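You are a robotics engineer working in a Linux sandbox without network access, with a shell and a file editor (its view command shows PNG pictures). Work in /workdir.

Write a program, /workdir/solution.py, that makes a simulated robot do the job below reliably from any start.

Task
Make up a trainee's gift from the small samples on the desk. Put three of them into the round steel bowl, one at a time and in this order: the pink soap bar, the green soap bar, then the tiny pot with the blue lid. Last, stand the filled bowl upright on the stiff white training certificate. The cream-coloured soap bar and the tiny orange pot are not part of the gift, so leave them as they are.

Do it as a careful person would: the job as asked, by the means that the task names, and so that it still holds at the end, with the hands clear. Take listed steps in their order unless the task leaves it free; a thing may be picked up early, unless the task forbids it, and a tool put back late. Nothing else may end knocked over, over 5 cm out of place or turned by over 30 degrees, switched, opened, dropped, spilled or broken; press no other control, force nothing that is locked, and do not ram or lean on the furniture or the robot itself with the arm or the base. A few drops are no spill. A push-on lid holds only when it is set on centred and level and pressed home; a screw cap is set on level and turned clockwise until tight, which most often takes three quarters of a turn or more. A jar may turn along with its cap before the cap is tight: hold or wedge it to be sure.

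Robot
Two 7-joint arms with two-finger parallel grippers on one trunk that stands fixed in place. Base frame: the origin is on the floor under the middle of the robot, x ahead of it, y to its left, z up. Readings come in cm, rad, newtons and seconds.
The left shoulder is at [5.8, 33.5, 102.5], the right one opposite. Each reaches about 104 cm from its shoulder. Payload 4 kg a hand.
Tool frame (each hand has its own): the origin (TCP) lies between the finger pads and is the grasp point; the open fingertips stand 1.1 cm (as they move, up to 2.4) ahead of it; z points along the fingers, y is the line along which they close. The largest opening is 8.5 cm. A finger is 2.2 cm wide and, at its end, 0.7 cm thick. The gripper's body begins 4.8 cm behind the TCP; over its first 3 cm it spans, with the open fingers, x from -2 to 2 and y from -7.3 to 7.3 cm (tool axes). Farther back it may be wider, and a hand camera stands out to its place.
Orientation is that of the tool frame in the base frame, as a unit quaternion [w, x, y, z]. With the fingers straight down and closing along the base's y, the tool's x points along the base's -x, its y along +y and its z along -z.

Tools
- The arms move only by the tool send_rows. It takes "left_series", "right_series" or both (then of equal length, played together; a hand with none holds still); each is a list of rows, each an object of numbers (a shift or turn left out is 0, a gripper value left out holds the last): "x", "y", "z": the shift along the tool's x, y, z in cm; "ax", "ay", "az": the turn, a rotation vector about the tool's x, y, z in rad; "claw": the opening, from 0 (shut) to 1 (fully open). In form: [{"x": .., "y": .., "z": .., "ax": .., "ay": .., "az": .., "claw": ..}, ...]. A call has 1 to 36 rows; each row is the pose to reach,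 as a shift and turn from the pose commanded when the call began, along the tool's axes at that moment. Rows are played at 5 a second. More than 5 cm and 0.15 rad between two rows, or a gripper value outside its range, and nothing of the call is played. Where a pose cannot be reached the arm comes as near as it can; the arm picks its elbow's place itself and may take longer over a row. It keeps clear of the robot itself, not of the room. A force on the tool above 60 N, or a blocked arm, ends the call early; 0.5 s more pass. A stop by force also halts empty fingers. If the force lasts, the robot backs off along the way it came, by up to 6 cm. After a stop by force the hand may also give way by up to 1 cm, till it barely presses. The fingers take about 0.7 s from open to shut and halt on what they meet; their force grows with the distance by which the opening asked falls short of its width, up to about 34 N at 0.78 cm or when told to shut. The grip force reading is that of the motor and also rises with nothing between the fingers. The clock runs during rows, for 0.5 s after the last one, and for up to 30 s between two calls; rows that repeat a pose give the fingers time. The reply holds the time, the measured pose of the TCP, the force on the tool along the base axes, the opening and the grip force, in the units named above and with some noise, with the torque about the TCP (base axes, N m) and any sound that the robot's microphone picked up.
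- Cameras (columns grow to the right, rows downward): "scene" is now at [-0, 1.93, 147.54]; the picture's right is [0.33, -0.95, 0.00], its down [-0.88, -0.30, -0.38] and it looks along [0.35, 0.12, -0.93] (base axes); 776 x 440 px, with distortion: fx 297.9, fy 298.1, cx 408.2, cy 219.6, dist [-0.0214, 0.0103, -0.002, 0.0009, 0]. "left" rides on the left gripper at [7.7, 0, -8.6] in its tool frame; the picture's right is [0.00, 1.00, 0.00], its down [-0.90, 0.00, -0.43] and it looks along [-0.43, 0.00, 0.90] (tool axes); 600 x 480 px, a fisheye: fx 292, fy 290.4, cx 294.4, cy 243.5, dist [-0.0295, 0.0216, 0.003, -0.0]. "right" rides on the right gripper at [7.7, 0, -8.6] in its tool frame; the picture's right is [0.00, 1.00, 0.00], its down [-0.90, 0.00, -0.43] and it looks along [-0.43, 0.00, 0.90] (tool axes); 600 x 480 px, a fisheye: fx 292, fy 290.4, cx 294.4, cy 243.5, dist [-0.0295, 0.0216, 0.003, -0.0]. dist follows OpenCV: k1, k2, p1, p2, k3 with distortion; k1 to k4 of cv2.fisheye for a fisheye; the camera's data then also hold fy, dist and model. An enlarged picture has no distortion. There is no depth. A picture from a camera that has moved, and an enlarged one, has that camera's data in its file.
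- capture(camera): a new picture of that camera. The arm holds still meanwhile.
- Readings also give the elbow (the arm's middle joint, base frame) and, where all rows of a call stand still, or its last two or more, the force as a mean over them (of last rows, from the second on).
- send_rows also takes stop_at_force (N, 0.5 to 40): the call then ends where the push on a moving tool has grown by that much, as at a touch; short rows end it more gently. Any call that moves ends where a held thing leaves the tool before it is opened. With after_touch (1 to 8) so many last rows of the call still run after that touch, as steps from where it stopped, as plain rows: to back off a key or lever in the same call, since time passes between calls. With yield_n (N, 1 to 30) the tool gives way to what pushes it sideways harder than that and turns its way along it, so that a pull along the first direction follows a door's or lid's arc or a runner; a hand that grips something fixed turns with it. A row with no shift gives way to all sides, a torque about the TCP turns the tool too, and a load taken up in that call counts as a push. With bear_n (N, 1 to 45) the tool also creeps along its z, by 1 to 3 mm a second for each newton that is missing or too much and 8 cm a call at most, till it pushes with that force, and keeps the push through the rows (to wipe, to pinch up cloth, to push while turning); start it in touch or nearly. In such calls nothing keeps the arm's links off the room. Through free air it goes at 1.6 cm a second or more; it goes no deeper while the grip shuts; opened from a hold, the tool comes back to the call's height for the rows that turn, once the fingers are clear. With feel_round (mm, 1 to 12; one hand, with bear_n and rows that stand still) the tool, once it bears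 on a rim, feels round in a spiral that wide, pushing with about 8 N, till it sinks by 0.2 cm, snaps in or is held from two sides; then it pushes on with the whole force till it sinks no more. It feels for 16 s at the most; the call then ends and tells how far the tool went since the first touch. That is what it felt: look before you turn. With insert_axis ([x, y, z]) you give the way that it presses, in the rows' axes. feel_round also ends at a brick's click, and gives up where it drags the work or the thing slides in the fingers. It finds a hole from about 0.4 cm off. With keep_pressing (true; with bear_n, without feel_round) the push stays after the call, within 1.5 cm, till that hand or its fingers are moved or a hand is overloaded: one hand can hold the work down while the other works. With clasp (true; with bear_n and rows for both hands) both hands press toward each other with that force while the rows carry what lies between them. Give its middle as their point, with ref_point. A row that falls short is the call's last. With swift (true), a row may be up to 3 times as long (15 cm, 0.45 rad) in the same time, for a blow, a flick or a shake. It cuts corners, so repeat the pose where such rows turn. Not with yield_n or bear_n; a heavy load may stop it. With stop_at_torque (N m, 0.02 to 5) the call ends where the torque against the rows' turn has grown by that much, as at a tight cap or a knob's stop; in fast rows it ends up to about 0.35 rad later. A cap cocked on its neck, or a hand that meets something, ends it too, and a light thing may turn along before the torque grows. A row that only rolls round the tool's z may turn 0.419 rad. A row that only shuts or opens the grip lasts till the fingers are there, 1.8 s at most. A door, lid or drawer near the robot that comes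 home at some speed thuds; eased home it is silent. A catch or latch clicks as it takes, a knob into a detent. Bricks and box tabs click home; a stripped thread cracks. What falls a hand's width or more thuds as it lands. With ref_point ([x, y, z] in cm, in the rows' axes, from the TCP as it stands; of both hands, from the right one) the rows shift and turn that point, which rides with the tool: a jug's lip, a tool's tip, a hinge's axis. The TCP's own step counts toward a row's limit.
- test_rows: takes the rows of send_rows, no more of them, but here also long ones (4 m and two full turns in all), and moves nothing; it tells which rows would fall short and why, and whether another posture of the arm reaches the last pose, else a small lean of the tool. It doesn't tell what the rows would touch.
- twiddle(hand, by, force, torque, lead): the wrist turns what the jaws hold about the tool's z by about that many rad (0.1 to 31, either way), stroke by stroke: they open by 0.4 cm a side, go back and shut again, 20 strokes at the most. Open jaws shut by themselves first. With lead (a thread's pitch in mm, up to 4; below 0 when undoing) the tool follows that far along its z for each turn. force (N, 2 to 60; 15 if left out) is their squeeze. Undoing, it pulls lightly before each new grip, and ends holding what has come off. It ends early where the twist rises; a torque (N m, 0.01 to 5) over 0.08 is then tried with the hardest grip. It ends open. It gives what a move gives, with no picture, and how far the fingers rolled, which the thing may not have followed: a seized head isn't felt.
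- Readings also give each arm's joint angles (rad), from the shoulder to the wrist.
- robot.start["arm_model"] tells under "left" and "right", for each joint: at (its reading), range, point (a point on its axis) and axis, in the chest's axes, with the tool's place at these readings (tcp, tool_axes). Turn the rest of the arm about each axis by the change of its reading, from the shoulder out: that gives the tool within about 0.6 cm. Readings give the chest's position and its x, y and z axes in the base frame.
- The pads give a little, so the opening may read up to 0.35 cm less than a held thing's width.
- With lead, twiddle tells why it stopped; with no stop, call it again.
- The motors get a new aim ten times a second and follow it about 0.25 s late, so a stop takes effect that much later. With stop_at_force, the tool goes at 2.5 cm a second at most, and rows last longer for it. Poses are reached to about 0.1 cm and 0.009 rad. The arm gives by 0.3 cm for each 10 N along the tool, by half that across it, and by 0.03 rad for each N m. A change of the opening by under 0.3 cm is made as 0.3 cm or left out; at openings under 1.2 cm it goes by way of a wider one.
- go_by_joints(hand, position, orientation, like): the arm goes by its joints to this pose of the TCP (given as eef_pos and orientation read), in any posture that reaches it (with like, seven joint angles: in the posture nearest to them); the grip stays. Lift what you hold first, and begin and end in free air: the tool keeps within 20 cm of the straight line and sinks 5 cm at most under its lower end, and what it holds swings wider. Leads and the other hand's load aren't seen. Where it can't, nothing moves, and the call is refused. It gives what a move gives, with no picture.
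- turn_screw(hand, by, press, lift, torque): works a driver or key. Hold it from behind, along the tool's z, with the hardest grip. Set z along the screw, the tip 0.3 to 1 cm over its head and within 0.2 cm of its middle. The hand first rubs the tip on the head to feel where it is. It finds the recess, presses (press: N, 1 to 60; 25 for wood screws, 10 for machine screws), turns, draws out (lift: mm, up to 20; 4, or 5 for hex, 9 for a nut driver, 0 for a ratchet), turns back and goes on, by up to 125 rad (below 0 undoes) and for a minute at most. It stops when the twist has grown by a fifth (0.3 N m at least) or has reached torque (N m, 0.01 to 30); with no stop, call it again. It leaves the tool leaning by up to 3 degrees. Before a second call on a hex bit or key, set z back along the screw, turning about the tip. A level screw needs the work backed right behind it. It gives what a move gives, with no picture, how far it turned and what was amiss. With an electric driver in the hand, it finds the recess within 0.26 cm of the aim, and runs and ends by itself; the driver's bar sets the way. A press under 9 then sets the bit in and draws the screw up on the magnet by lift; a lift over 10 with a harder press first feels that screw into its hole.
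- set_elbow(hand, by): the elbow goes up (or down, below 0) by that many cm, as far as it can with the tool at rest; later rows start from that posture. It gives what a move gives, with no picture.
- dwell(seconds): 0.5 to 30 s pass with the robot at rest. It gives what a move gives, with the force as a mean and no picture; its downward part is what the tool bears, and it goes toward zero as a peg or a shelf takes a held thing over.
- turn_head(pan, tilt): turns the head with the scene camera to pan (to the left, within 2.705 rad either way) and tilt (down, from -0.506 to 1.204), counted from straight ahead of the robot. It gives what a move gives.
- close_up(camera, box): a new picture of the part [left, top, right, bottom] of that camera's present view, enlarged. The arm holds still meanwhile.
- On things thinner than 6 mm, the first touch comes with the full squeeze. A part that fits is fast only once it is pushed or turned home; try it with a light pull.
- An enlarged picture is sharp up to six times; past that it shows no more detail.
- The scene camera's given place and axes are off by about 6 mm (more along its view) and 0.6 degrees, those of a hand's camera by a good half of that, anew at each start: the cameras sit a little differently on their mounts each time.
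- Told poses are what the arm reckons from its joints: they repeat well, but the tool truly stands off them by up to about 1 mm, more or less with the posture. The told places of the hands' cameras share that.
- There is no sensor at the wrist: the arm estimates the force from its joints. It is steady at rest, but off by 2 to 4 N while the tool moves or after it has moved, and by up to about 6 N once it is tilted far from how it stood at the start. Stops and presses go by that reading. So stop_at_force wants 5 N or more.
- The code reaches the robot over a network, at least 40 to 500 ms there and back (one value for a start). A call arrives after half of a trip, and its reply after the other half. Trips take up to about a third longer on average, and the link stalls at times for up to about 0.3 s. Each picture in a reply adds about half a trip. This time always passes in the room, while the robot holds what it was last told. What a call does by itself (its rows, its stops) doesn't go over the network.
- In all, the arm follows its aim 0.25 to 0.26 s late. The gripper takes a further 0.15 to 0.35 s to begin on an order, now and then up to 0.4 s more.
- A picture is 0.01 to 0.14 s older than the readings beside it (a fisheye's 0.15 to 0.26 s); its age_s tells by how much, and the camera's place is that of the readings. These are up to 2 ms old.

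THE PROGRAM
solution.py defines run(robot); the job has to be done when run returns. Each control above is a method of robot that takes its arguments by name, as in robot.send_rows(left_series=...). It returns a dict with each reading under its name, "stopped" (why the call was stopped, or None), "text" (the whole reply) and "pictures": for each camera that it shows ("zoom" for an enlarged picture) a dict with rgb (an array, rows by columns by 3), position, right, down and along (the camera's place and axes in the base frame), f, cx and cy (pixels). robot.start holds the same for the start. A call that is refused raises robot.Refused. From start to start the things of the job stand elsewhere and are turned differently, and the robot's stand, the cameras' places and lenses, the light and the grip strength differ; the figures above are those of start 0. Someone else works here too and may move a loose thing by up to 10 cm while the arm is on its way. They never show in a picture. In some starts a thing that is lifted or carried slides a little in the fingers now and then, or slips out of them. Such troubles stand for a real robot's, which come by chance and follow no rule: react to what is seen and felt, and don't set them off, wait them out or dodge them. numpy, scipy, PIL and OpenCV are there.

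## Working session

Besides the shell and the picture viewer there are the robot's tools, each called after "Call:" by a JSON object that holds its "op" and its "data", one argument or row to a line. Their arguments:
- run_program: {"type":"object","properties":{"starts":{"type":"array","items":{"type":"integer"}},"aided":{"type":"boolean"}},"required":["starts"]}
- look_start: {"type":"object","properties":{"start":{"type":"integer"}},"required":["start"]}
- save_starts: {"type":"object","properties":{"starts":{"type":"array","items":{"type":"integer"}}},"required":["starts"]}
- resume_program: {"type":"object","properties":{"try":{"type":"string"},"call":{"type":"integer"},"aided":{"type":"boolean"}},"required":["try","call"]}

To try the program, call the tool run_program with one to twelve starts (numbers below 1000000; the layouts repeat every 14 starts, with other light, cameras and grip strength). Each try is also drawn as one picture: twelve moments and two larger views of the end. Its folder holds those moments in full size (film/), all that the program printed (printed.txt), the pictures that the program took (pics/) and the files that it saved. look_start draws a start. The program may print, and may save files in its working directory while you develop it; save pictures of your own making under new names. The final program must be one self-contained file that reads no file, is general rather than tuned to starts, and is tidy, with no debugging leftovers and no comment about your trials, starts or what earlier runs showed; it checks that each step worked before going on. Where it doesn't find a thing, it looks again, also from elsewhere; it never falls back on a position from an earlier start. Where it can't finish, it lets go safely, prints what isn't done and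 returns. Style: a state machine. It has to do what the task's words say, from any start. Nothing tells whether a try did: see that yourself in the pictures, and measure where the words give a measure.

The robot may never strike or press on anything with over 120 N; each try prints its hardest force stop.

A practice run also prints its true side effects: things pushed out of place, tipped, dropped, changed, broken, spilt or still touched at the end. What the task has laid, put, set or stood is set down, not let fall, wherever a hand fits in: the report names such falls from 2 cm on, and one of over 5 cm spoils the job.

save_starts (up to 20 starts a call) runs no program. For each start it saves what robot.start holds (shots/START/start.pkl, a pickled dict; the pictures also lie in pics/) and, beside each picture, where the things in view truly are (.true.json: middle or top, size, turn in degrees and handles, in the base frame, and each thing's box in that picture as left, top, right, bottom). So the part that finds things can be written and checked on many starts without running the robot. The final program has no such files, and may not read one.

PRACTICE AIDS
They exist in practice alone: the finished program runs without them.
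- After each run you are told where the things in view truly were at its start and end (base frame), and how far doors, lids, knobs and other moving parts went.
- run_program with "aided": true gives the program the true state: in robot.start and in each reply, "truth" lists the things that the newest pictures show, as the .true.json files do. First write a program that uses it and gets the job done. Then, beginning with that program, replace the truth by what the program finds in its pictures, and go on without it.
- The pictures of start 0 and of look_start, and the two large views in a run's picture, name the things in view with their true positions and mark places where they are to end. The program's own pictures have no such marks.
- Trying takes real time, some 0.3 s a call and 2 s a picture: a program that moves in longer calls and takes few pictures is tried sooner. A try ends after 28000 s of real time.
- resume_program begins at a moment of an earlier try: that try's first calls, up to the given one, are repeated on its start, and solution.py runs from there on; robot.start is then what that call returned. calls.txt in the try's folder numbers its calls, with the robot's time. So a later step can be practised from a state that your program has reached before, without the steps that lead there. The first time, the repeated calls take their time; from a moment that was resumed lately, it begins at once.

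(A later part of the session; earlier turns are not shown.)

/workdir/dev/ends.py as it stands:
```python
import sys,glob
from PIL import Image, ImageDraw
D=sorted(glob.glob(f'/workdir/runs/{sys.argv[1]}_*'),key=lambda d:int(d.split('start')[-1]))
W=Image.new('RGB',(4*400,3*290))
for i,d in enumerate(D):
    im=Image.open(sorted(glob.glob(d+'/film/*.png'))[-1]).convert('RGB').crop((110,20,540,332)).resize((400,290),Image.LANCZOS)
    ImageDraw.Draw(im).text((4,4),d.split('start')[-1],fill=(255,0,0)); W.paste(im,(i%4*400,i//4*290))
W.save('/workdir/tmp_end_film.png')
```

Call:
{"op": "run_program", "data": {
  "starts": [880864,625070,723603,926758,637225,624556,675937,748920,384235,379420,947583,679680]
}}

```text
start 880864: the program ran to its end; ended at 197 s after 93 calls; force stops 0; side effects: none; picture: runs/041_start880864/film.png
truly, at the start (base frame, cm): unstamped soap bar middle [54.6, -6.2, 76.2], turned -91.0 degrees; steel wash bowl middle [51.3, 16.0, 78.8], turned 92.0 degrees; unstamped soap bar middle [68.0, 4.0, 76.2], turned 90.0 degrees; sample pot middle [68.0, 14.0, 76.4], turned 90.0 degrees; certificate holder middle [30.2, 0.4, 75.2], turned 88.0 degrees; toner box lid middle [29.2, -29.8, 87.2], turned to 4.6 degrees (shut 0.0, open 130.0); wrapping paper offcut middle [60.0, -21.2, 75.0], its own corners [[74.1, -31.1, 75.0], [75.8, -14.1, 75.0], [45.9, -11.3, 75.0], [44.3, -28.2, 75.0]], 100% lying open; toner box middle [28.8, -29.8, 80.6], turned 92.0 degrees; new toner cartridge middle [28.8, -29.8, 79.4], turned 92.0 degrees; large white wrapping sheet middle [62.2, 25.5, 75.0], its own corners [[76.6, -13.0, 75.0], [83.6, 60.6, 75.0], [47.8, 64.1, 75.1], [40.7, -9.6, 75.0]], 100% lying open
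truly, at the end (base frame, cm): unstamped soap bar middle [34.9, 0.7, 77.6], turned -74.0 degrees; steel wash bowl middle [31.2, -0.1, 79.3], turned 98.0 degrees; unstamped soap bar middle [28.6, -1.9, 77.6], turned -167.0 degrees; sample pot middle [29.6, 5.7, 77.8], turned -150.0 degrees; certificate holder middle [30.2, 0.2, 75.2], turned 89.0 degrees; toner box lid middle [29.2, -29.8, 87.2], turned to 4.6 degrees (shut 0.0, open 130.0); large white wrapping sheet middle [62.2, 25.5, 75.0], its own corners [[76.6, -13.0, 75.0], [83.6, 60.6, 75.0], [47.8, 64.1, 75.1], [40.7, -9.6, 75.0]], 100% lying open; sample pot middle [71.0, 26.0, 76.4], turned 90.0 degrees; toner box middle [28.8, -29.8, 80.6], turned 92.0 degrees; new toner cartridge middle [28.8, -29.8, 79.4], turned 92.0 degrees; unstamped soap bar middle [57.0, 44.0, 76.2], turned 90.0 degrees
truly, parts that move: toner box lid turns from 0 (shut) to 130 (open) degrees: 4.6 at the start, 4.6 to 4.6 on the way, 4.6 at the end
The gift is made up and stands on the certificate.

start 625070: the program ran to its end; ended at 201 s after 93 calls; force stops 0; side effects: none; picture: runs/041_start625070/film.png
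truly, at the start (base frame, cm): unstamped soap bar middle [54.6, -6.2, 76.2], turned -91.0 degrees; steel wash bowl middle [51.3, 16.0, 78.8], turned 92.0 degrees; unstamped soap bar middle [68.0, 4.0, 76.2], turned 90.0 degrees; sample pot middle [68.0, 14.0, 76.4], turned 90.0 degrees; certificate holder middle [30.2, 0.4, 75.2], turned 88.0 degrees; toner box lid middle [29.2, -29.8, 87.2], turned to 4.6 degrees (shut 0.0, open 130.0); toner box middle [28.8, -29.8, 80.6], turned 92.0 degrees; new toner cartridge middle [28.8, -29.8, 79.4], turned 92.0 degrees; wrapping paper offcut middle [60.0, -21.2, 75.0], its own corners [[74.1, -31.1, 75.0], [75.8, -14.1, 75.0], [45.9, -11.3, 75.0], [44.3, -28.2, 75.0]], 100% lying open; large white wrapping sheet middle [62.2, 25.5, 75.0], its own corners [[76.6, -13.0, 75.0], [83.6, 60.6, 75.0], [47.8, 64.1, 75.1], [40.7, -9.6, 75.0]], 100% lying open; unstamped soap bar middle [57.0, 44.0, 76.2], turned 90.0 degrees; sample pot middle [71.0, 26.0, 76.4], turned 90.0 degrees; green folder middle [36.2, 49.5, 75.5], its own corners [[43.9, 36.2, 75.3], [44.8, 62.2, 75.5], [28.4, 62.8, 75.5], [27.5, 36.8, 75.4]], 100% lying open
truly, at the end (base frame, cm): unstamped soap bar middle [34.7, 1.2, 77.6], turned -74.0 degrees; steel wash bowl middle [31.2, 0.2, 79.3], turned 98.0 degrees; unstamped soap bar middle [28.7, -1.9, 77.6], turned -162.0 degrees; sample pot middle [28.8, 5.8, 77.8], turned -149.0 degrees; certificate holder middle [30.1, 0.3, 75.2], turned 88.0 degrees; toner box lid middle [29.2, -29.8, 87.2], turned to 4.6 degrees (shut 0.0, open 130.0); large white wrapping sheet middle [62.2, 25.5, 75.0], its own corners [[76.6, -13.0, 75.0], [83.6, 60.6, 75.0], [47.8, 64.1, 75.1], [40.7, -9.6, 75.0]], 100%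 lying open; sample pot middle [71.0, 26.0, 76.4], turned 90.0 degrees; toner box middle [28.8, -29.8, 80.6], turned 92.0 degrees; new toner cartridge middle [28.8, -29.8, 79.4], turned 92.0 degrees; unstamped soap bar middle [57.0, 44.0, 76.2], turned 90.0 degrees
truly, parts that move: toner box lid turns from 0 (shut) to 130 (open) degrees: 4.6 at the start, 4.6 to 4.6 on the way, 4.6 at the end
The gift is made up and stands on the certificate.

start 723603: the program ran to its end; ended at 173 s after 95 calls; force stops 0; side effects: none; picture: runs/041_start723603/film.png
truly, at the start (base frame, cm): unstamped soap bar middle [62.0, -0.9, 76.2], turned 9.0 degrees; steel wash bowl middle [56.3, 23.4, 78.8], turned -173.0 degrees; unstamped soap bar middle [73.0, 4.0, 76.2], turned 90.0 degrees; sample pot middle [73.0, 14.0, 76.4], turned 90.0 degrees; certificate holder middle [31.4, 6.8, 75.2], turned -94.0 degrees; toner box lid middle [34.2, -29.7, 87.2], turned to 4.6 degrees (shut 0.0, open 130.0); green folder middle [41.2, 49.5, 75.5], its own corners [[48.9, 36.2, 75.3], [49.8, 62.2, 75.5], [33.4, 62.8, 75.5], [32.5, 36.8, 75.4]], 100% lying open; unstamped soap bar middle [62.0, 44.0, 76.2], turned 90.0 degrees; large white wrapping sheet middle [67.2, 25.5, 75.0], its own corners [[81.6, -13.0, 75.0], [88.6, 60.6, 75.0], [52.8, 64.1, 75.1], [45.7, -9.6, 75.0]], 100% lying open; red board folder middle [41.6, 54.5, 75.2], turned 87.0 degrees; toner box middle [33.8, -29.8, 80.6], turned 92.0 degrees; new toner cartridge middle [33.8, -29.8, 79.4], turned 92.0 degrees; sample pot middle [76.0, 26.0, 76.4], turned 90.0 degrees
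truly, at the end (base frame, cm): unstamped soap bar middle [30.5, 10.1, 77.6], turned 2.0 degrees; steel wash bowl middle [30.6, 6.8, 79.3], turned -180.0 degrees; unstamped soap bar middle [29.5, 3.2, 77.6], turned 90.0 degrees; sample pot middle [34.9, 3.8, 77.8], turned 87.0 degrees; certificate holder middle [31.3, 6.6, 75.2], turned -94.0 degrees; toner box lid middle [34.2, -29.7, 87.2], turned to 4.6 degrees (shut 0.0, open 130.0); large white wrapping sheet middle [67.2, 25.5, 75.0], its own corners [[81.6, -13.0, 75.0], [88.6, 60.6, 75.0], [52.8, 64.1, 75.1], [45.7, -9.6, 75.0]], 100% lying open; toner box middle [33.8, -29.8, 80.6], turned 92.0 degrees; new toner cartridge middle [33.8, -29.8, 79.4], turned 92.0 degrees; sample pot middle [76.0, 26.0, 76.4], turned 90.0 degrees; unstamped soap bar middle [62.0, 44.0, 76.2], turned 90.0 degrees
truly, parts that move: toner box lid turns from 0 (shut) to 130 (open) degrees: 4.6 at the start, 4.6 to 4.6 on the way, 4.6 at the end
The gift is made up and stands on the certificate.

start 926758: the program ran to its end; ended at 185 s after 97 calls; force stops 0; side effects: none; picture: runs/041_start926758/film.png
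truly, at the start (base frame, cm): unstamped soap bar middle [60.0, -6.0, 76.2], turned 90.0 degrees; steel wash bowl middle [55.0, 25.0, 78.8], turned 90.0 degrees; unstamped soap bar middle [68.0, 4.0, 76.2], turned 90.0 degrees; sample pot middle [68.0, 14.0, 76.4], turned 90.0 degrees; certificate holder middle [30.8, 3.9, 75.2], turned 91.0 degrees; toner box lid middle [29.2, -29.8, 87.2], turned to 4.6 degrees (shut 0.0, open 130.0); wrapping paper offcut middle [60.0, -21.2, 75.0], its own corners [[74.1, -31.1, 75.0], [75.8, -14.1, 75.0], [45.9, -11.3, 75.0], [44.3, -28.2, 75.0]], 100% lying open; unstamped soap bar middle [57.0, 44.0, 76.2], turned 90.0 degrees; green folder middle [36.2, 49.5, 75.5], its own corners [[43.9, 36.2, 75.3], [44.8, 62.2, 75.5], [28.4, 62.8, 75.5], [27.5, 36.8, 75.4]], 100% lying open; large white wrapping sheet middle [62.2, 25.5, 75.0], its own corners [[76.6, -13.0, 75.0], [83.6, 60.6, 75.0], [47.8, 64.1, 75.1], [40.7, -9.6, 75.0]], 100% lying open; toner box middle [28.8, -29.8, 80.6], turned 92.0 degrees; new toner cartridge middle [28.8, -29.8, 79.4], turned 92.0 degrees; red board folder middle [36.6, 54.5, 75.2], turned 87.0 degrees; sample pot middle [71.0, 26.0, 76.4], turned 90.0 degrees
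truly, at the end (base frame, cm): unstamped soap bar middle [34.3, 3.1, 77.6], turned 80.0 degrees; steel wash bowl middle [31.0, 3.9, 79.3], turned 90.0 degrees; unstamped soap bar middle [28.2, 6.1, 77.6], turned 170.0 degrees; sample pot middle [27.7, -0.6, 77.8], turned -15.0 degrees; certificate holder middle [30.8, 3.8, 75.2], turned 91.0 degrees; toner box lid middle [29.2, -29.8, 87.2], turned to 4.6 degrees (shut 0.0, open 130.0); large white wrapping sheet middle [62.2, 25.5, 75.0], its own corners [[76.6, -13.0, 75.0], [83.6, 60.6, 75.0], [47.8, 64.1, 75.1], [40.7, -9.6, 75.0]], 100% lying open; sample pot middle [71.0, 26.0, 76.4], turned 90.0 degrees; toner box middle [28.8, -29.8, 80.6], turned 92.0 degrees; new toner cartridge middle [28.8, -29.8, 79.4], turned 92.0 degrees; unstamped soap bar middle [57.0, 44.0, 76.2], turned 90.0 degrees
truly, parts that move: toner box lid turns from 0 (shut) to 130 (open) degrees: 4.6 at the start, 4.6 to 4.6 on the way, 4.6 at the end
The gift is made up and stands on the certificate.

start 637225: the program ran to its end; ended at 326 s after 177 calls; force stops 0; side effects: none; picture: runs/041_start637225/film.png
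truly, at the start (base frame, cm): unstamped soap bar middle [61.7, 1.9, 76.2], turned 19.0 degrees; steel wash bowl middle [60.0, 25.0, 78.8], turned 90.0 degrees; unstamped soap bar middle [73.0, 4.0, 76.2], turned 90.0 degrees; sample pot middle [73.0, 14.0, 76.4], turned 90.0 degrees; certificate holder middle [35.7, 16.2, 75.3], turned 166.0 degrees; toner box lid middle [34.2, -29.8, 87.2], turned to 4.6 degrees (shut 0.0, open 130.0); toner box middle [33.8, -29.8, 80.6], turned 92.0 degrees; new toner cartridge middle [33.8, -29.8, 79.4], turned 92.0 degrees; wrapping paper offcut middle [65.0, -21.2, 75.0], its own corners [[79.1, -31.1, 75.0], [80.7, -14.2, 75.0], [50.9, -11.3, 75.0], [49.3, -28.2, 75.0]], 100% lying open; green folder middle [41.2, 49.5, 75.5], its own corners [[48.9, 36.2, 75.3], [49.8, 62.2, 75.5], [33.5, 62.8, 75.5], [32.6, 36.8, 75.4]], 100% lying open
truly, at the end (base frame, cm): unstamped soap bar middle [32.8, 19.3, 77.6], turned 4.0 degrees; steel wash bowl middle [34.1, 16.3, 79.3], turned 77.0 degrees; unstamped soap bar middle [33.1, 12.7, 77.6], turned 91.0 degrees; sample pot middle [39.3, 13.6, 77.8], turned 102.0 degrees; certificate holder middle [34.3, 16.0, 75.2], turned 168.0 degrees; toner box lid middle [34.2, -29.8, 87.2], turned to 4.6 degrees (shut 0.0, open 130.0); large white wrapping sheet middle [67.2, 25.5, 75.0], its own corners [[81.6, -13.1, 75.0], [88.7, 60.6, 75.0], [52.8, 64.0, 75.1], [45.7, -9.6, 75.0]], 100% lying open; toner box middle [33.8, -29.8, 80.6], turned 92.0 degrees; sample pot middle [76.0, 26.0, 76.4], turned 90.0 degrees; new toner cartridge middle [33.8, -29.8, 79.4], turned 92.0 degrees; unstamped soap bar middle [62.0, 44.0, 76.2], turned 90.0 degrees
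truly, parts that move: toner box lid turns from 0 (shut) to 130 (open) degrees: 4.6 at the start, 4.6 to 4.6 on the way, 4.6 at the end
carry_sample: the pink soap bar has slipped out of the fingers
carry_sample: the green soap bar has slipped out of the fingers
carry_bowl: the steel bowl has slipped out of the fingers
grasp: the steel bowl is not between the fingers
carry_bowl: the steel bowl does not hang well in the fingers
carry_bowl: the steel bowl has slipped out of the fingers
The gift is made up and stands on the certificate.

start 624556: the program ran to its end; ended at 193 s after 89 calls; force stops 0; side effects: none; picture: runs/041_start624556/film.png
truly, at the start (base frame, cm): unstamped soap bar middle [56.6, 6.3, 76.2], turned 129.0 degrees; steel wash bowl middle [52.4, 28.1, 78.8], turned 86.0 degrees; unstamped soap bar middle [68.0, 9.0, 76.2], turned 90.0 degrees; sample pot middle [68.0, 19.0, 76.4], turned 90.0 degrees; certificate holder middle [32.8, 22.5, 75.2], turned -94.0 degrees; toner box lid middle [29.2, -24.8, 87.2], turned to 4.6 degrees (shut 0.0, open 130.0); toner box middle [28.8, -24.8, 80.6], turned 92.0 degrees; new toner cartridge middle [28.8, -24.8, 79.4], turned 92.0 degrees; wrapping paper offcut middle [60.0, -16.2, 75.0], its own corners [[74.1, -26.1, 75.0], [75.7, -9.2, 75.0], [45.9, -6.3, 75.0], [44.3, -23.2, 75.0]], 100% lying open; unstamped soap bar middle [57.0, 49.0, 76.2], turned 90.0 degrees; green folder middle [36.2, 54.5, 75.5], its own corners [[43.9, 41.2, 75.3], [44.8, 67.2, 75.5], [28.5, 67.8, 75.5], [27.6, 41.8, 75.4]], 100% lying open; red board folder middle [36.6, 59.5, 75.2], turned 87.0 degrees
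truly, at the end (base frame, cm): unstamped soap bar middle [36.6, 25.1, 77.6], turned 130.0 degrees; steel wash bowl middle [33.8, 22.8, 79.3], turned 92.0 degrees; unstamped soap bar middle [30.5, 21.5, 77.6], turned -140.0 degrees; sample pot middle [34.7, 17.6, 77.8], turned 10.0 degrees; certificate holder middle [32.9, 22.4, 75.2], turned -94.0 degrees; toner box lid middle [29.2, -24.8, 87.2], turned to 4.6 degrees (shut 0.0, open 130.0); large white wrapping sheet middle [62.2, 30.5, 75.0], its own corners [[76.6, -8.0, 75.0], [83.7, 65.6, 75.0], [47.8, 69.1, 75.1], [40.7, -4.6, 75.0]], 100% lying open; sample pot middle [71.0, 31.0, 76.4], turned 90.0 degrees; toner box middle [28.8, -24.8, 80.6], turned 92.0 degrees; new toner cartridge middle [28.8, -24.8, 79.4], turned 92.0 degrees
truly, parts that move: toner box lid turns from 0 (shut) to 130 (open) degrees: 4.6 at the start, 4.6 to 4.6 on the way, 4.6 at the end
The gift is made up and stands on the certificate.

start 675937: the program ran to its end; ended at 176 s after 94 calls; force stops 0; side effects: none; picture: runs/041_start675937/film.png
truly, at the start (base frame, cm): unstamped soap bar middle [61.9, -1.7, 76.2], turned 177.0 degrees; steel wash bowl middle [60.0, 30.0, 78.8], turned 90.0 degrees; unstamped soap bar middle [73.0, 9.0, 76.2], turned 90.0 degrees; sample pot middle [73.0, 19.0, 76.4], turned 90.0 degrees; certificate holder middle [37.3, 16.4, 75.3], turned -81.0 degrees; toner box lid middle [34.2, -24.8, 87.2], turned to 4.6 degrees (shut 0.0, open 130.0); green folder middle [41.2, 54.5, 75.5], its own corners [[48.9, 41.2, 75.3], [49.8, 67.2, 75.5], [33.5, 67.8, 75.5], [32.6, 41.8, 75.4]], 100% lying open; unstamped soap bar middle [62.0, 49.0, 76.2], turned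 90.0 degrees; toner box middle [33.8, -24.8, 80.6], turned 92.0 degrees; new toner cartridge middle [33.8, -24.8, 79.4], turned 92.0 degrees; red board folder middle [41.6, 59.5, 75.2], turned 87.0 degrees; wrapping paper offcut middle [65.0, -16.2, 75.0], its own corners [[79.1, -26.1, 75.0], [80.7, -9.2, 75.0], [50.9, -6.3, 75.0], [49.3, -23.2, 75.0]], 100% lying open; large white wrapping sheet middle [67.2, 30.5, 75.0], its own corners [[81.6, -8.1, 75.0], [88.7, 65.6, 75.0], [52.8, 69.1, 75.1], [45.7, -4.6, 75.0]], 100% lying open
truly, at the end (base frame, cm): unstamped soap bar middle [36.9, 12.9, 77.6], turned -178.0 degrees; steel wash bowl middle [36.8, 16.4, 79.3], turned 86.0 degrees; unstamped soap bar middle [36.8, 20.2, 77.6], turned -87.0 degrees; sample pot middle [42.6, 17.6, 77.8], turned 117.0 degrees; certificate holder middle [37.2, 16.2, 75.2], turned -82.0 degrees; toner box lid middle [34.2, -24.8, 87.2], turned to 4.6 degrees (shut 0.0, open 130.0); large white wrapping sheet middle [67.1, 30.4, 75.0], its own corners [[81.1, -8.3, 75.0], [88.8, 65.3, 75.0], [53.1, 69.0, 75.1], [45.3, -4.5, 75.0]], 100% lying open; toner box middle [33.8, -24.8, 80.6], turned 92.0 degrees; sample pot middle [75.9, 30.8, 76.4], turned 90.0 degrees; new toner cartridge middle [33.8, -24.8, 79.4], turned 92.0 degrees
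truly, parts that move: toner box lid turns from 0 (shut) to 130 (open) degrees: 4.6 at the start, 4.6 to 4.6 on the way, 4.6 at the end
The gift is made up and stands on the certificate.

start 748920: the program ran to its end; ended at 189 s after 95 calls; force stops 0; side effects: none; picture: runs/041_start748920/film.png
truly, at the start (base frame, cm): unstamped soap bar middle [52.9, -7.4, 76.2], turned -179.0 degrees; steel wash bowl middle [50.8, 25.0, 78.8], turned -98.0 degrees; unstamped soap bar middle [73.0, 4.0, 76.2], turned 90.0 degrees; sample pot middle [73.0, 14.0, 76.4], turned 90.0 degrees; certificate holder middle [38.0, 0.8, 75.2], turned -95.0 degrees; toner box lid middle [34.2, -29.8, 87.2], turned to 4.6 degrees (shut 0.0, open 130.0); toner box middle [33.8, -29.8, 80.6], turned 92.0 degrees; new toner cartridge middle [33.8, -29.8, 79.4], turned 92.0 degrees; green folder middle [41.2, 49.5, 75.5], its own corners [[48.9, 36.2, 75.3], [49.8, 62.2, 75.5], [33.5, 62.8, 75.5], [32.6, 36.8, 75.4]], 100% lying open; large white wrapping sheet middle [67.2, 25.5, 75.0], its own corners [[81.6, -13.1, 75.0], [88.7, 60.6, 75.0], [52.8, 64.1, 75.1], [45.7, -9.6, 75.0]], 100% lying open
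truly, at the end (base frame, cm): unstamped soap bar middle [36.9, 4.2, 77.6], turned -176.0 degrees; steel wash bowl middle [37.3, 0.8, 79.3], turned -103.0 degrees; unstamped soap bar middle [36.7, -3.0, 77.6], turned 94.0 degrees; sample pot middle [42.3, -1.6, 77.8], turned 89.0 degrees; certificate holder middle [38.0, 0.6, 75.2], turned -95.0 degrees; toner box lid middle [34.2, -29.8, 87.2], turned to 4.6 degrees (shut 0.0, open 130.0); large white wrapping sheet middle [67.2, 25.5, 75.0], its own corners [[81.6, -13.1, 75.0], [88.7, 60.6, 75.0], [52.8, 64.1, 75.1], [45.7, -9.6, 75.0]], 100% lying open; toner box middle [33.8, -29.8, 80.6], turned 92.0 degrees; new toner cartridge middle [33.8, -29.8, 79.4], turned 92.0 degrees; sample pot middle [76.0, 26.0, 76.4], turned 90.0 degrees; unstamped soap bar middle [62.0, 44.0, 76.2], turned 90.0 degrees
truly, parts that move: toner box lid turns from 0 (shut) to 130 (open) degrees: 4.6 at the start, 4.6 to 4.6 on the way, 4.6 at the end
The gift is made up and stands on the certificate.

start 384235: the program ran to its end; ended at 183 s after 97 calls; force stops 0; side effects: none; picture: runs/041_start384235/film.png
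truly, at the start (base frame, cm): unstamped soap bar middle [69.2, -1.8, 76.2], turned 145.0 degrees; steel wash bowl middle [60.0, 30.0, 78.8], turned 90.0 degrees; unstamped soap bar middle [73.0, 9.0, 76.2], turned 90.0 degrees; sample pot middle [73.0, 19.0, 76.4], turned 90.0 degrees; certificate holder middle [33.9, 10.8, 75.2], turned -105.0 degrees; toner box lid middle [34.2, -24.8, 87.2], turned to 4.6 degrees (shut 0.0, open 130.0); toner box middle [33.8, -24.8, 80.6], turned 92.0 degrees; unstamped soap bar middle [62.0, 49.0, 76.2], turned 90.0 degrees; new toner cartridge middle [33.8, -24.8, 79.4], turned 92.0 degrees; large white wrapping sheet middle [67.2, 30.5, 75.0], its own corners [[81.6, -8.1, 75.0], [88.7, 65.6, 75.0], [52.8, 69.1, 75.1], [45.7, -4.6, 75.0]], 100% lying open; green folder middle [41.2, 54.5, 75.5], its own corners [[48.9, 41.2, 75.3], [49.8, 67.2, 75.5], [33.5, 67.8, 75.5], [32.6, 41.8, 75.4]], 100% lying open; wrapping paper offcut middle [65.0, -16.2, 75.0], its own corners [[79.1, -26.1, 75.0], [80.7, -9.2, 75.0], [50.9, -6.3, 75.0], [49.3, -23.2, 75.0]], 100% lying open; red board folder middle [41.6, 59.5, 75.2], turned 87.0 degrees; sample pot middle [76.0, 31.0, 76.4], turned 90.0 degrees
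truly, at the end (base frame, cm): unstamped soap bar middle [35.6, 12.6, 77.6], turned 141.0 degrees; steel wash bowl middle [33.5, 10.4, 79.3], turned 86.0 degrees; unstamped soap bar middle [30.8, 7.2, 77.6], turned 52.0 degrees; sample pot middle [35.6, 4.8, 77.8], turned 47.0 degrees; certificate holder middle [34.0, 10.6, 75.2], turned -105.0 degrees; toner box lid middle [34.2, -24.8, 87.2], turned to 4.6 degrees (shut 0.0, open 130.0); large white wrapping sheet middle [67.2, 30.5, 75.0], its own corners [[81.6, -8.1, 75.0], [88.7, 65.6, 75.0], [52.8, 69.1, 75.1], [45.7, -4.6, 75.0]], 100% lying open; toner box middle [33.8, -24.8, 80.6], turned 92.0 degrees; sample pot middle [76.0, 31.0, 76.4], turned 90.0 degrees; new toner cartridge middle [33.8, -24.8, 79.4], turned 92.0 degrees
truly, parts that move: toner box lid turns from 0 (shut) to 130 (open) degrees: 4.6 at the start, 4.6 to 4.6 on the way, 4.6 at the end
The gift is made up and stands on the certificate.

start 379420: the program ran to its end; ended at 176 s after 95 calls; force stops 0; side effects: none; picture: runs/041_start379420/film.png
truly, at the start (base frame, cm): unstamped soap bar middle [63.0, -5.8, 76.2], turned -150.0 degrees; steel wash bowl middle [55.0, 25.0, 78.8], turned 90.0 degrees; unstamped soap bar middle [68.0, 4.0, 76.2], turned 90.0 degrees; sample pot middle [68.0, 14.0, 76.4], turned 90.0 degrees; certificate holder middle [29.9, 10.3, 75.3], turned -69.0 degrees; toner box lid middle [29.2, -29.8, 87.2], turned to 4.6 degrees (shut 0.0, open 130.0); wrapping paper offcut middle [60.0, -21.2, 75.0], its own corners [[74.1, -31.1, 75.0], [75.8, -14.1, 75.0], [45.9, -11.3, 75.0], [44.3, -28.2, 75.0]], 100% lying open; toner box middle [28.8, -29.8, 80.6], turned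 92.0 degrees; new toner cartridge middle [28.8, -29.8, 79.4], turned 92.0 degrees; unstamped soap bar middle [57.0, 44.0, 76.2], turned 90.0 degrees; green folder middle [36.2, 49.5, 75.5], its own corners [[43.9, 36.2, 75.3], [44.8, 62.2, 75.5], [28.4, 62.8, 75.5], [27.5, 36.8, 75.4]], 100% lying open; large white wrapping sheet middle [62.2, 25.5, 75.0], its own corners [[76.6, -13.0, 75.0], [83.6, 60.6, 75.0], [47.8, 64.1, 75.1], [40.7, -9.6, 75.0]], 100% lying open; red board folder middle [36.6, 54.5, 75.2], turned 87.0 degrees; sample pot middle [71.0, 26.0, 76.4], turned 90.0 degrees
truly, at the end (base frame, cm): unstamped soap bar middle [31.7, 7.3, 77.6], turned -152.0 degrees; steel wash bowl middle [30.1, 10.2, 79.3], turned 89.0 degrees; unstamped soap bar middle [28.4, 13.4, 77.6], turned 120.0 degrees; sample pot middle [34.4, 13.7, 77.8], turned 145.0 degrees; certificate holder middle [29.9, 10.3, 75.2], turned -69.0 degrees; toner box lid middle [29.2, -29.8, 87.2], turned to 4.6 degrees (shut 0.0, open 130.0); large white wrapping sheet middle [62.2, 25.5, 75.0], its own corners [[76.6, -13.0, 75.0], [83.6, 60.6, 75.0], [47.8, 64.1, 75.1], [40.7, -9.6, 75.0]], 100% lying open; sample pot middle [71.0, 26.0, 76.4], turned 90.0 degrees; toner box middle [28.8, -29.8, 80.6], turned 92.0 degrees; new toner cartridge middle [28.8, -29.8, 79.4], turned 92.0 degrees; unstamped soap bar middle [57.0, 44.0, 76.2], turned 90.0 degrees
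truly, parts that move: toner box lid turns from 0 (shut) to 130 (open) degrees: 4.6 at the start, 4.6 to 4.6 on the way, 4.6 at the end
The gift is made up and stands on the certificate.

start 947583: the program ran to its end; ended at 217 s after 101 calls; force stops 0; side effects: none; picture: runs/041_start947583/film.png
truly, at the start (base frame, cm): unstamped soap bar middle [64.8, -6.7, 76.2], turned 83.0 degrees; steel wash bowl middle [55.0, 25.0, 78.8], turned 90.0 degrees; unstamped soap bar middle [68.0, 4.0, 76.2], turned 90.0 degrees; sample pot middle [68.0, 14.0, 76.4], turned 90.0 degrees; certificate holder middle [30.7, 1.1, 75.3], turned 98.0 degrees; toner box lid middle [29.2, -29.8, 87.2], turned to 4.6 degrees (shut 0.0, open 130.0); unstamped soap bar middle [57.0, 44.0, 76.2], turned 90.0 degrees; large white wrapping sheet middle [62.2, 25.5, 75.0], its own corners [[76.6, -13.0, 75.0], [83.6, 60.6, 75.0], [47.8, 64.1, 75.1], [40.7, -9.6, 75.0]], 100% lying open; toner box middle [28.8, -29.8, 80.6], turned 92.0 degrees; wrapping paper offcut middle [60.0, -21.2, 75.0], its own corners [[74.1, -31.1, 75.0], [75.8, -14.1, 75.0], [45.9, -11.3, 75.0], [44.3, -28.2, 75.0]], 100% lying open; sample pot middle [71.0, 26.0, 76.4], turned 90.0 degrees; green folder middle [36.2, 49.5, 75.5], its own corners [[43.9, 36.2, 75.3], [44.8, 62.2, 75.5], [28.4, 62.8, 75.5], [27.5, 36.8, 75.4]], 100% lying open; red board folder middle [36.6, 54.5, 75.2], turned 87.0 degrees
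truly, at the end (base frame, cm): unstamped soap bar middle [32.9, 0.0, 77.6], turned 74.0 degrees; steel wash bowl middle [30.2, 1.6, 79.3], turned 84.0 degrees; unstamped soap bar middle [26.2, 2.7, 77.6], turned 163.0 degrees; sample pot middle [30.8, 7.1, 77.8], turned -171.0 degrees; certificate holder middle [30.6, 0.9, 75.2], turned 98.0 degrees; toner box lid middle [29.2, -29.8, 87.2], turned to 4.6 degrees (shut 0.0, open 130.0); large white wrapping sheet middle [62.2, 25.5, 75.0], its own corners [[76.6, -13.0, 75.0], [83.6, 60.6, 75.0], [47.8, 64.1, 75.1], [40.7, -9.6, 75.0]], 100% lying open; sample pot middle [71.0, 26.0, 76.4], turned 90.0 degrees; toner box middle [28.8, -29.8, 80.6], turned 92.0 degrees; new toner cartridge middle [28.8, -29.8, 79.4], turned 92.0 degrees; unstamped soap bar middle [57.0, 44.0, 76.2], turned 90.0 degrees
truly, parts that move: toner box lid turns from 0 (shut) to 130 (open) degrees: 4.6 at the start, 4.6 to 4.6 on the way, 4.6 at the end
The gift is made up and stands on the certificate.

start 679680: the program ran to its end; ended at 182 s after 95 calls; force stops 0; side effects: none; picture: runs/041_start679680/film.png
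truly, at the start (base frame, cm): unstamped soap bar middle [62.0, 1.5, 76.2], turned -20.0 degrees; steel wash bowl middle [60.0, 30.0, 78.8], turned 90.0 degrees; unstamped soap bar middle [73.0, 9.0, 76.2], turned 90.0 degrees; sample pot middle [73.0, 19.0, 76.4], turned 90.0 degrees; certificate holder middle [35.2, 13.8, 75.3], turned -172.0 degrees; unstamped soap bar middle [62.0, 49.0, 76.2], turned 90.0 degrees; green folder middle [41.2, 54.5, 75.5], its own corners [[48.9, 41.2, 75.3], [49.8, 67.2, 75.5], [33.5, 67.8, 75.5], [32.6, 41.8, 75.4]], 100% lying open; large white wrapping sheet middle [67.2, 30.5, 75.0], its own corners [[81.6, -8.1, 75.0], [88.7, 65.6, 75.0], [52.8, 69.1, 75.1], [45.7, -4.6, 75.0]], 100% lying open; red board folder middle [41.6, 59.5, 75.2], turned 87.0 degrees; sample pot middle [76.0, 31.0, 76.4], turned 90.0 degrees; toner box lid middle [34.2, -24.8, 87.2], turned to 4.6 degrees (shut 0.0, open 130.0); toner box middle [33.8, -24.8, 80.6], turned 92.0 degrees; new toner cartridge middle [33.8, -24.8, 79.4], turned 92.0 degrees
truly, at the end (base frame, cm): unstamped soap bar middle [37.0, 17.6, 77.6], turned -18.0 degrees; steel wash bowl middle [35.7, 14.4, 79.3], turned 96.0 degrees; unstamped soap bar middle [35.0, 10.4, 77.6], turned 71.0 degrees; sample pot middle [41.0, 11.6, 77.8], turned 76.0 degrees; certificate holder middle [35.4, 13.6, 75.3], turned -172.0 degrees; toner box lid middle [34.2, -24.8, 87.2], turned to 4.6 degrees (shut 0.0, open 130.0); large white wrapping sheet middle [67.2, 30.5, 75.0], its own corners [[81.6, -8.0, 75.0], [88.7, 65.6, 75.0], [52.8, 69.0, 75.1], [45.8, -4.6, 75.0]], 100% lying open; toner box middle [33.8, -24.8, 80.6], turned 92.0 degrees; sample pot middle [76.0, 31.0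, 76.4], turned 90.0 degrees; new toner cartridge middle [33.8, -24.8, 79.4], turned 92.0 degrees
truly, parts that move: toner box lid turns from 0 (shut) to 130 (open) degrees: 4.6 at the start, 4.6 to 4.6 on the way, 4.6 at the end
The gift is made up and stands on the certificate.
```

```bash
cd /workdir; python3 dev/ends.py 041
```

```text
(no output)
```

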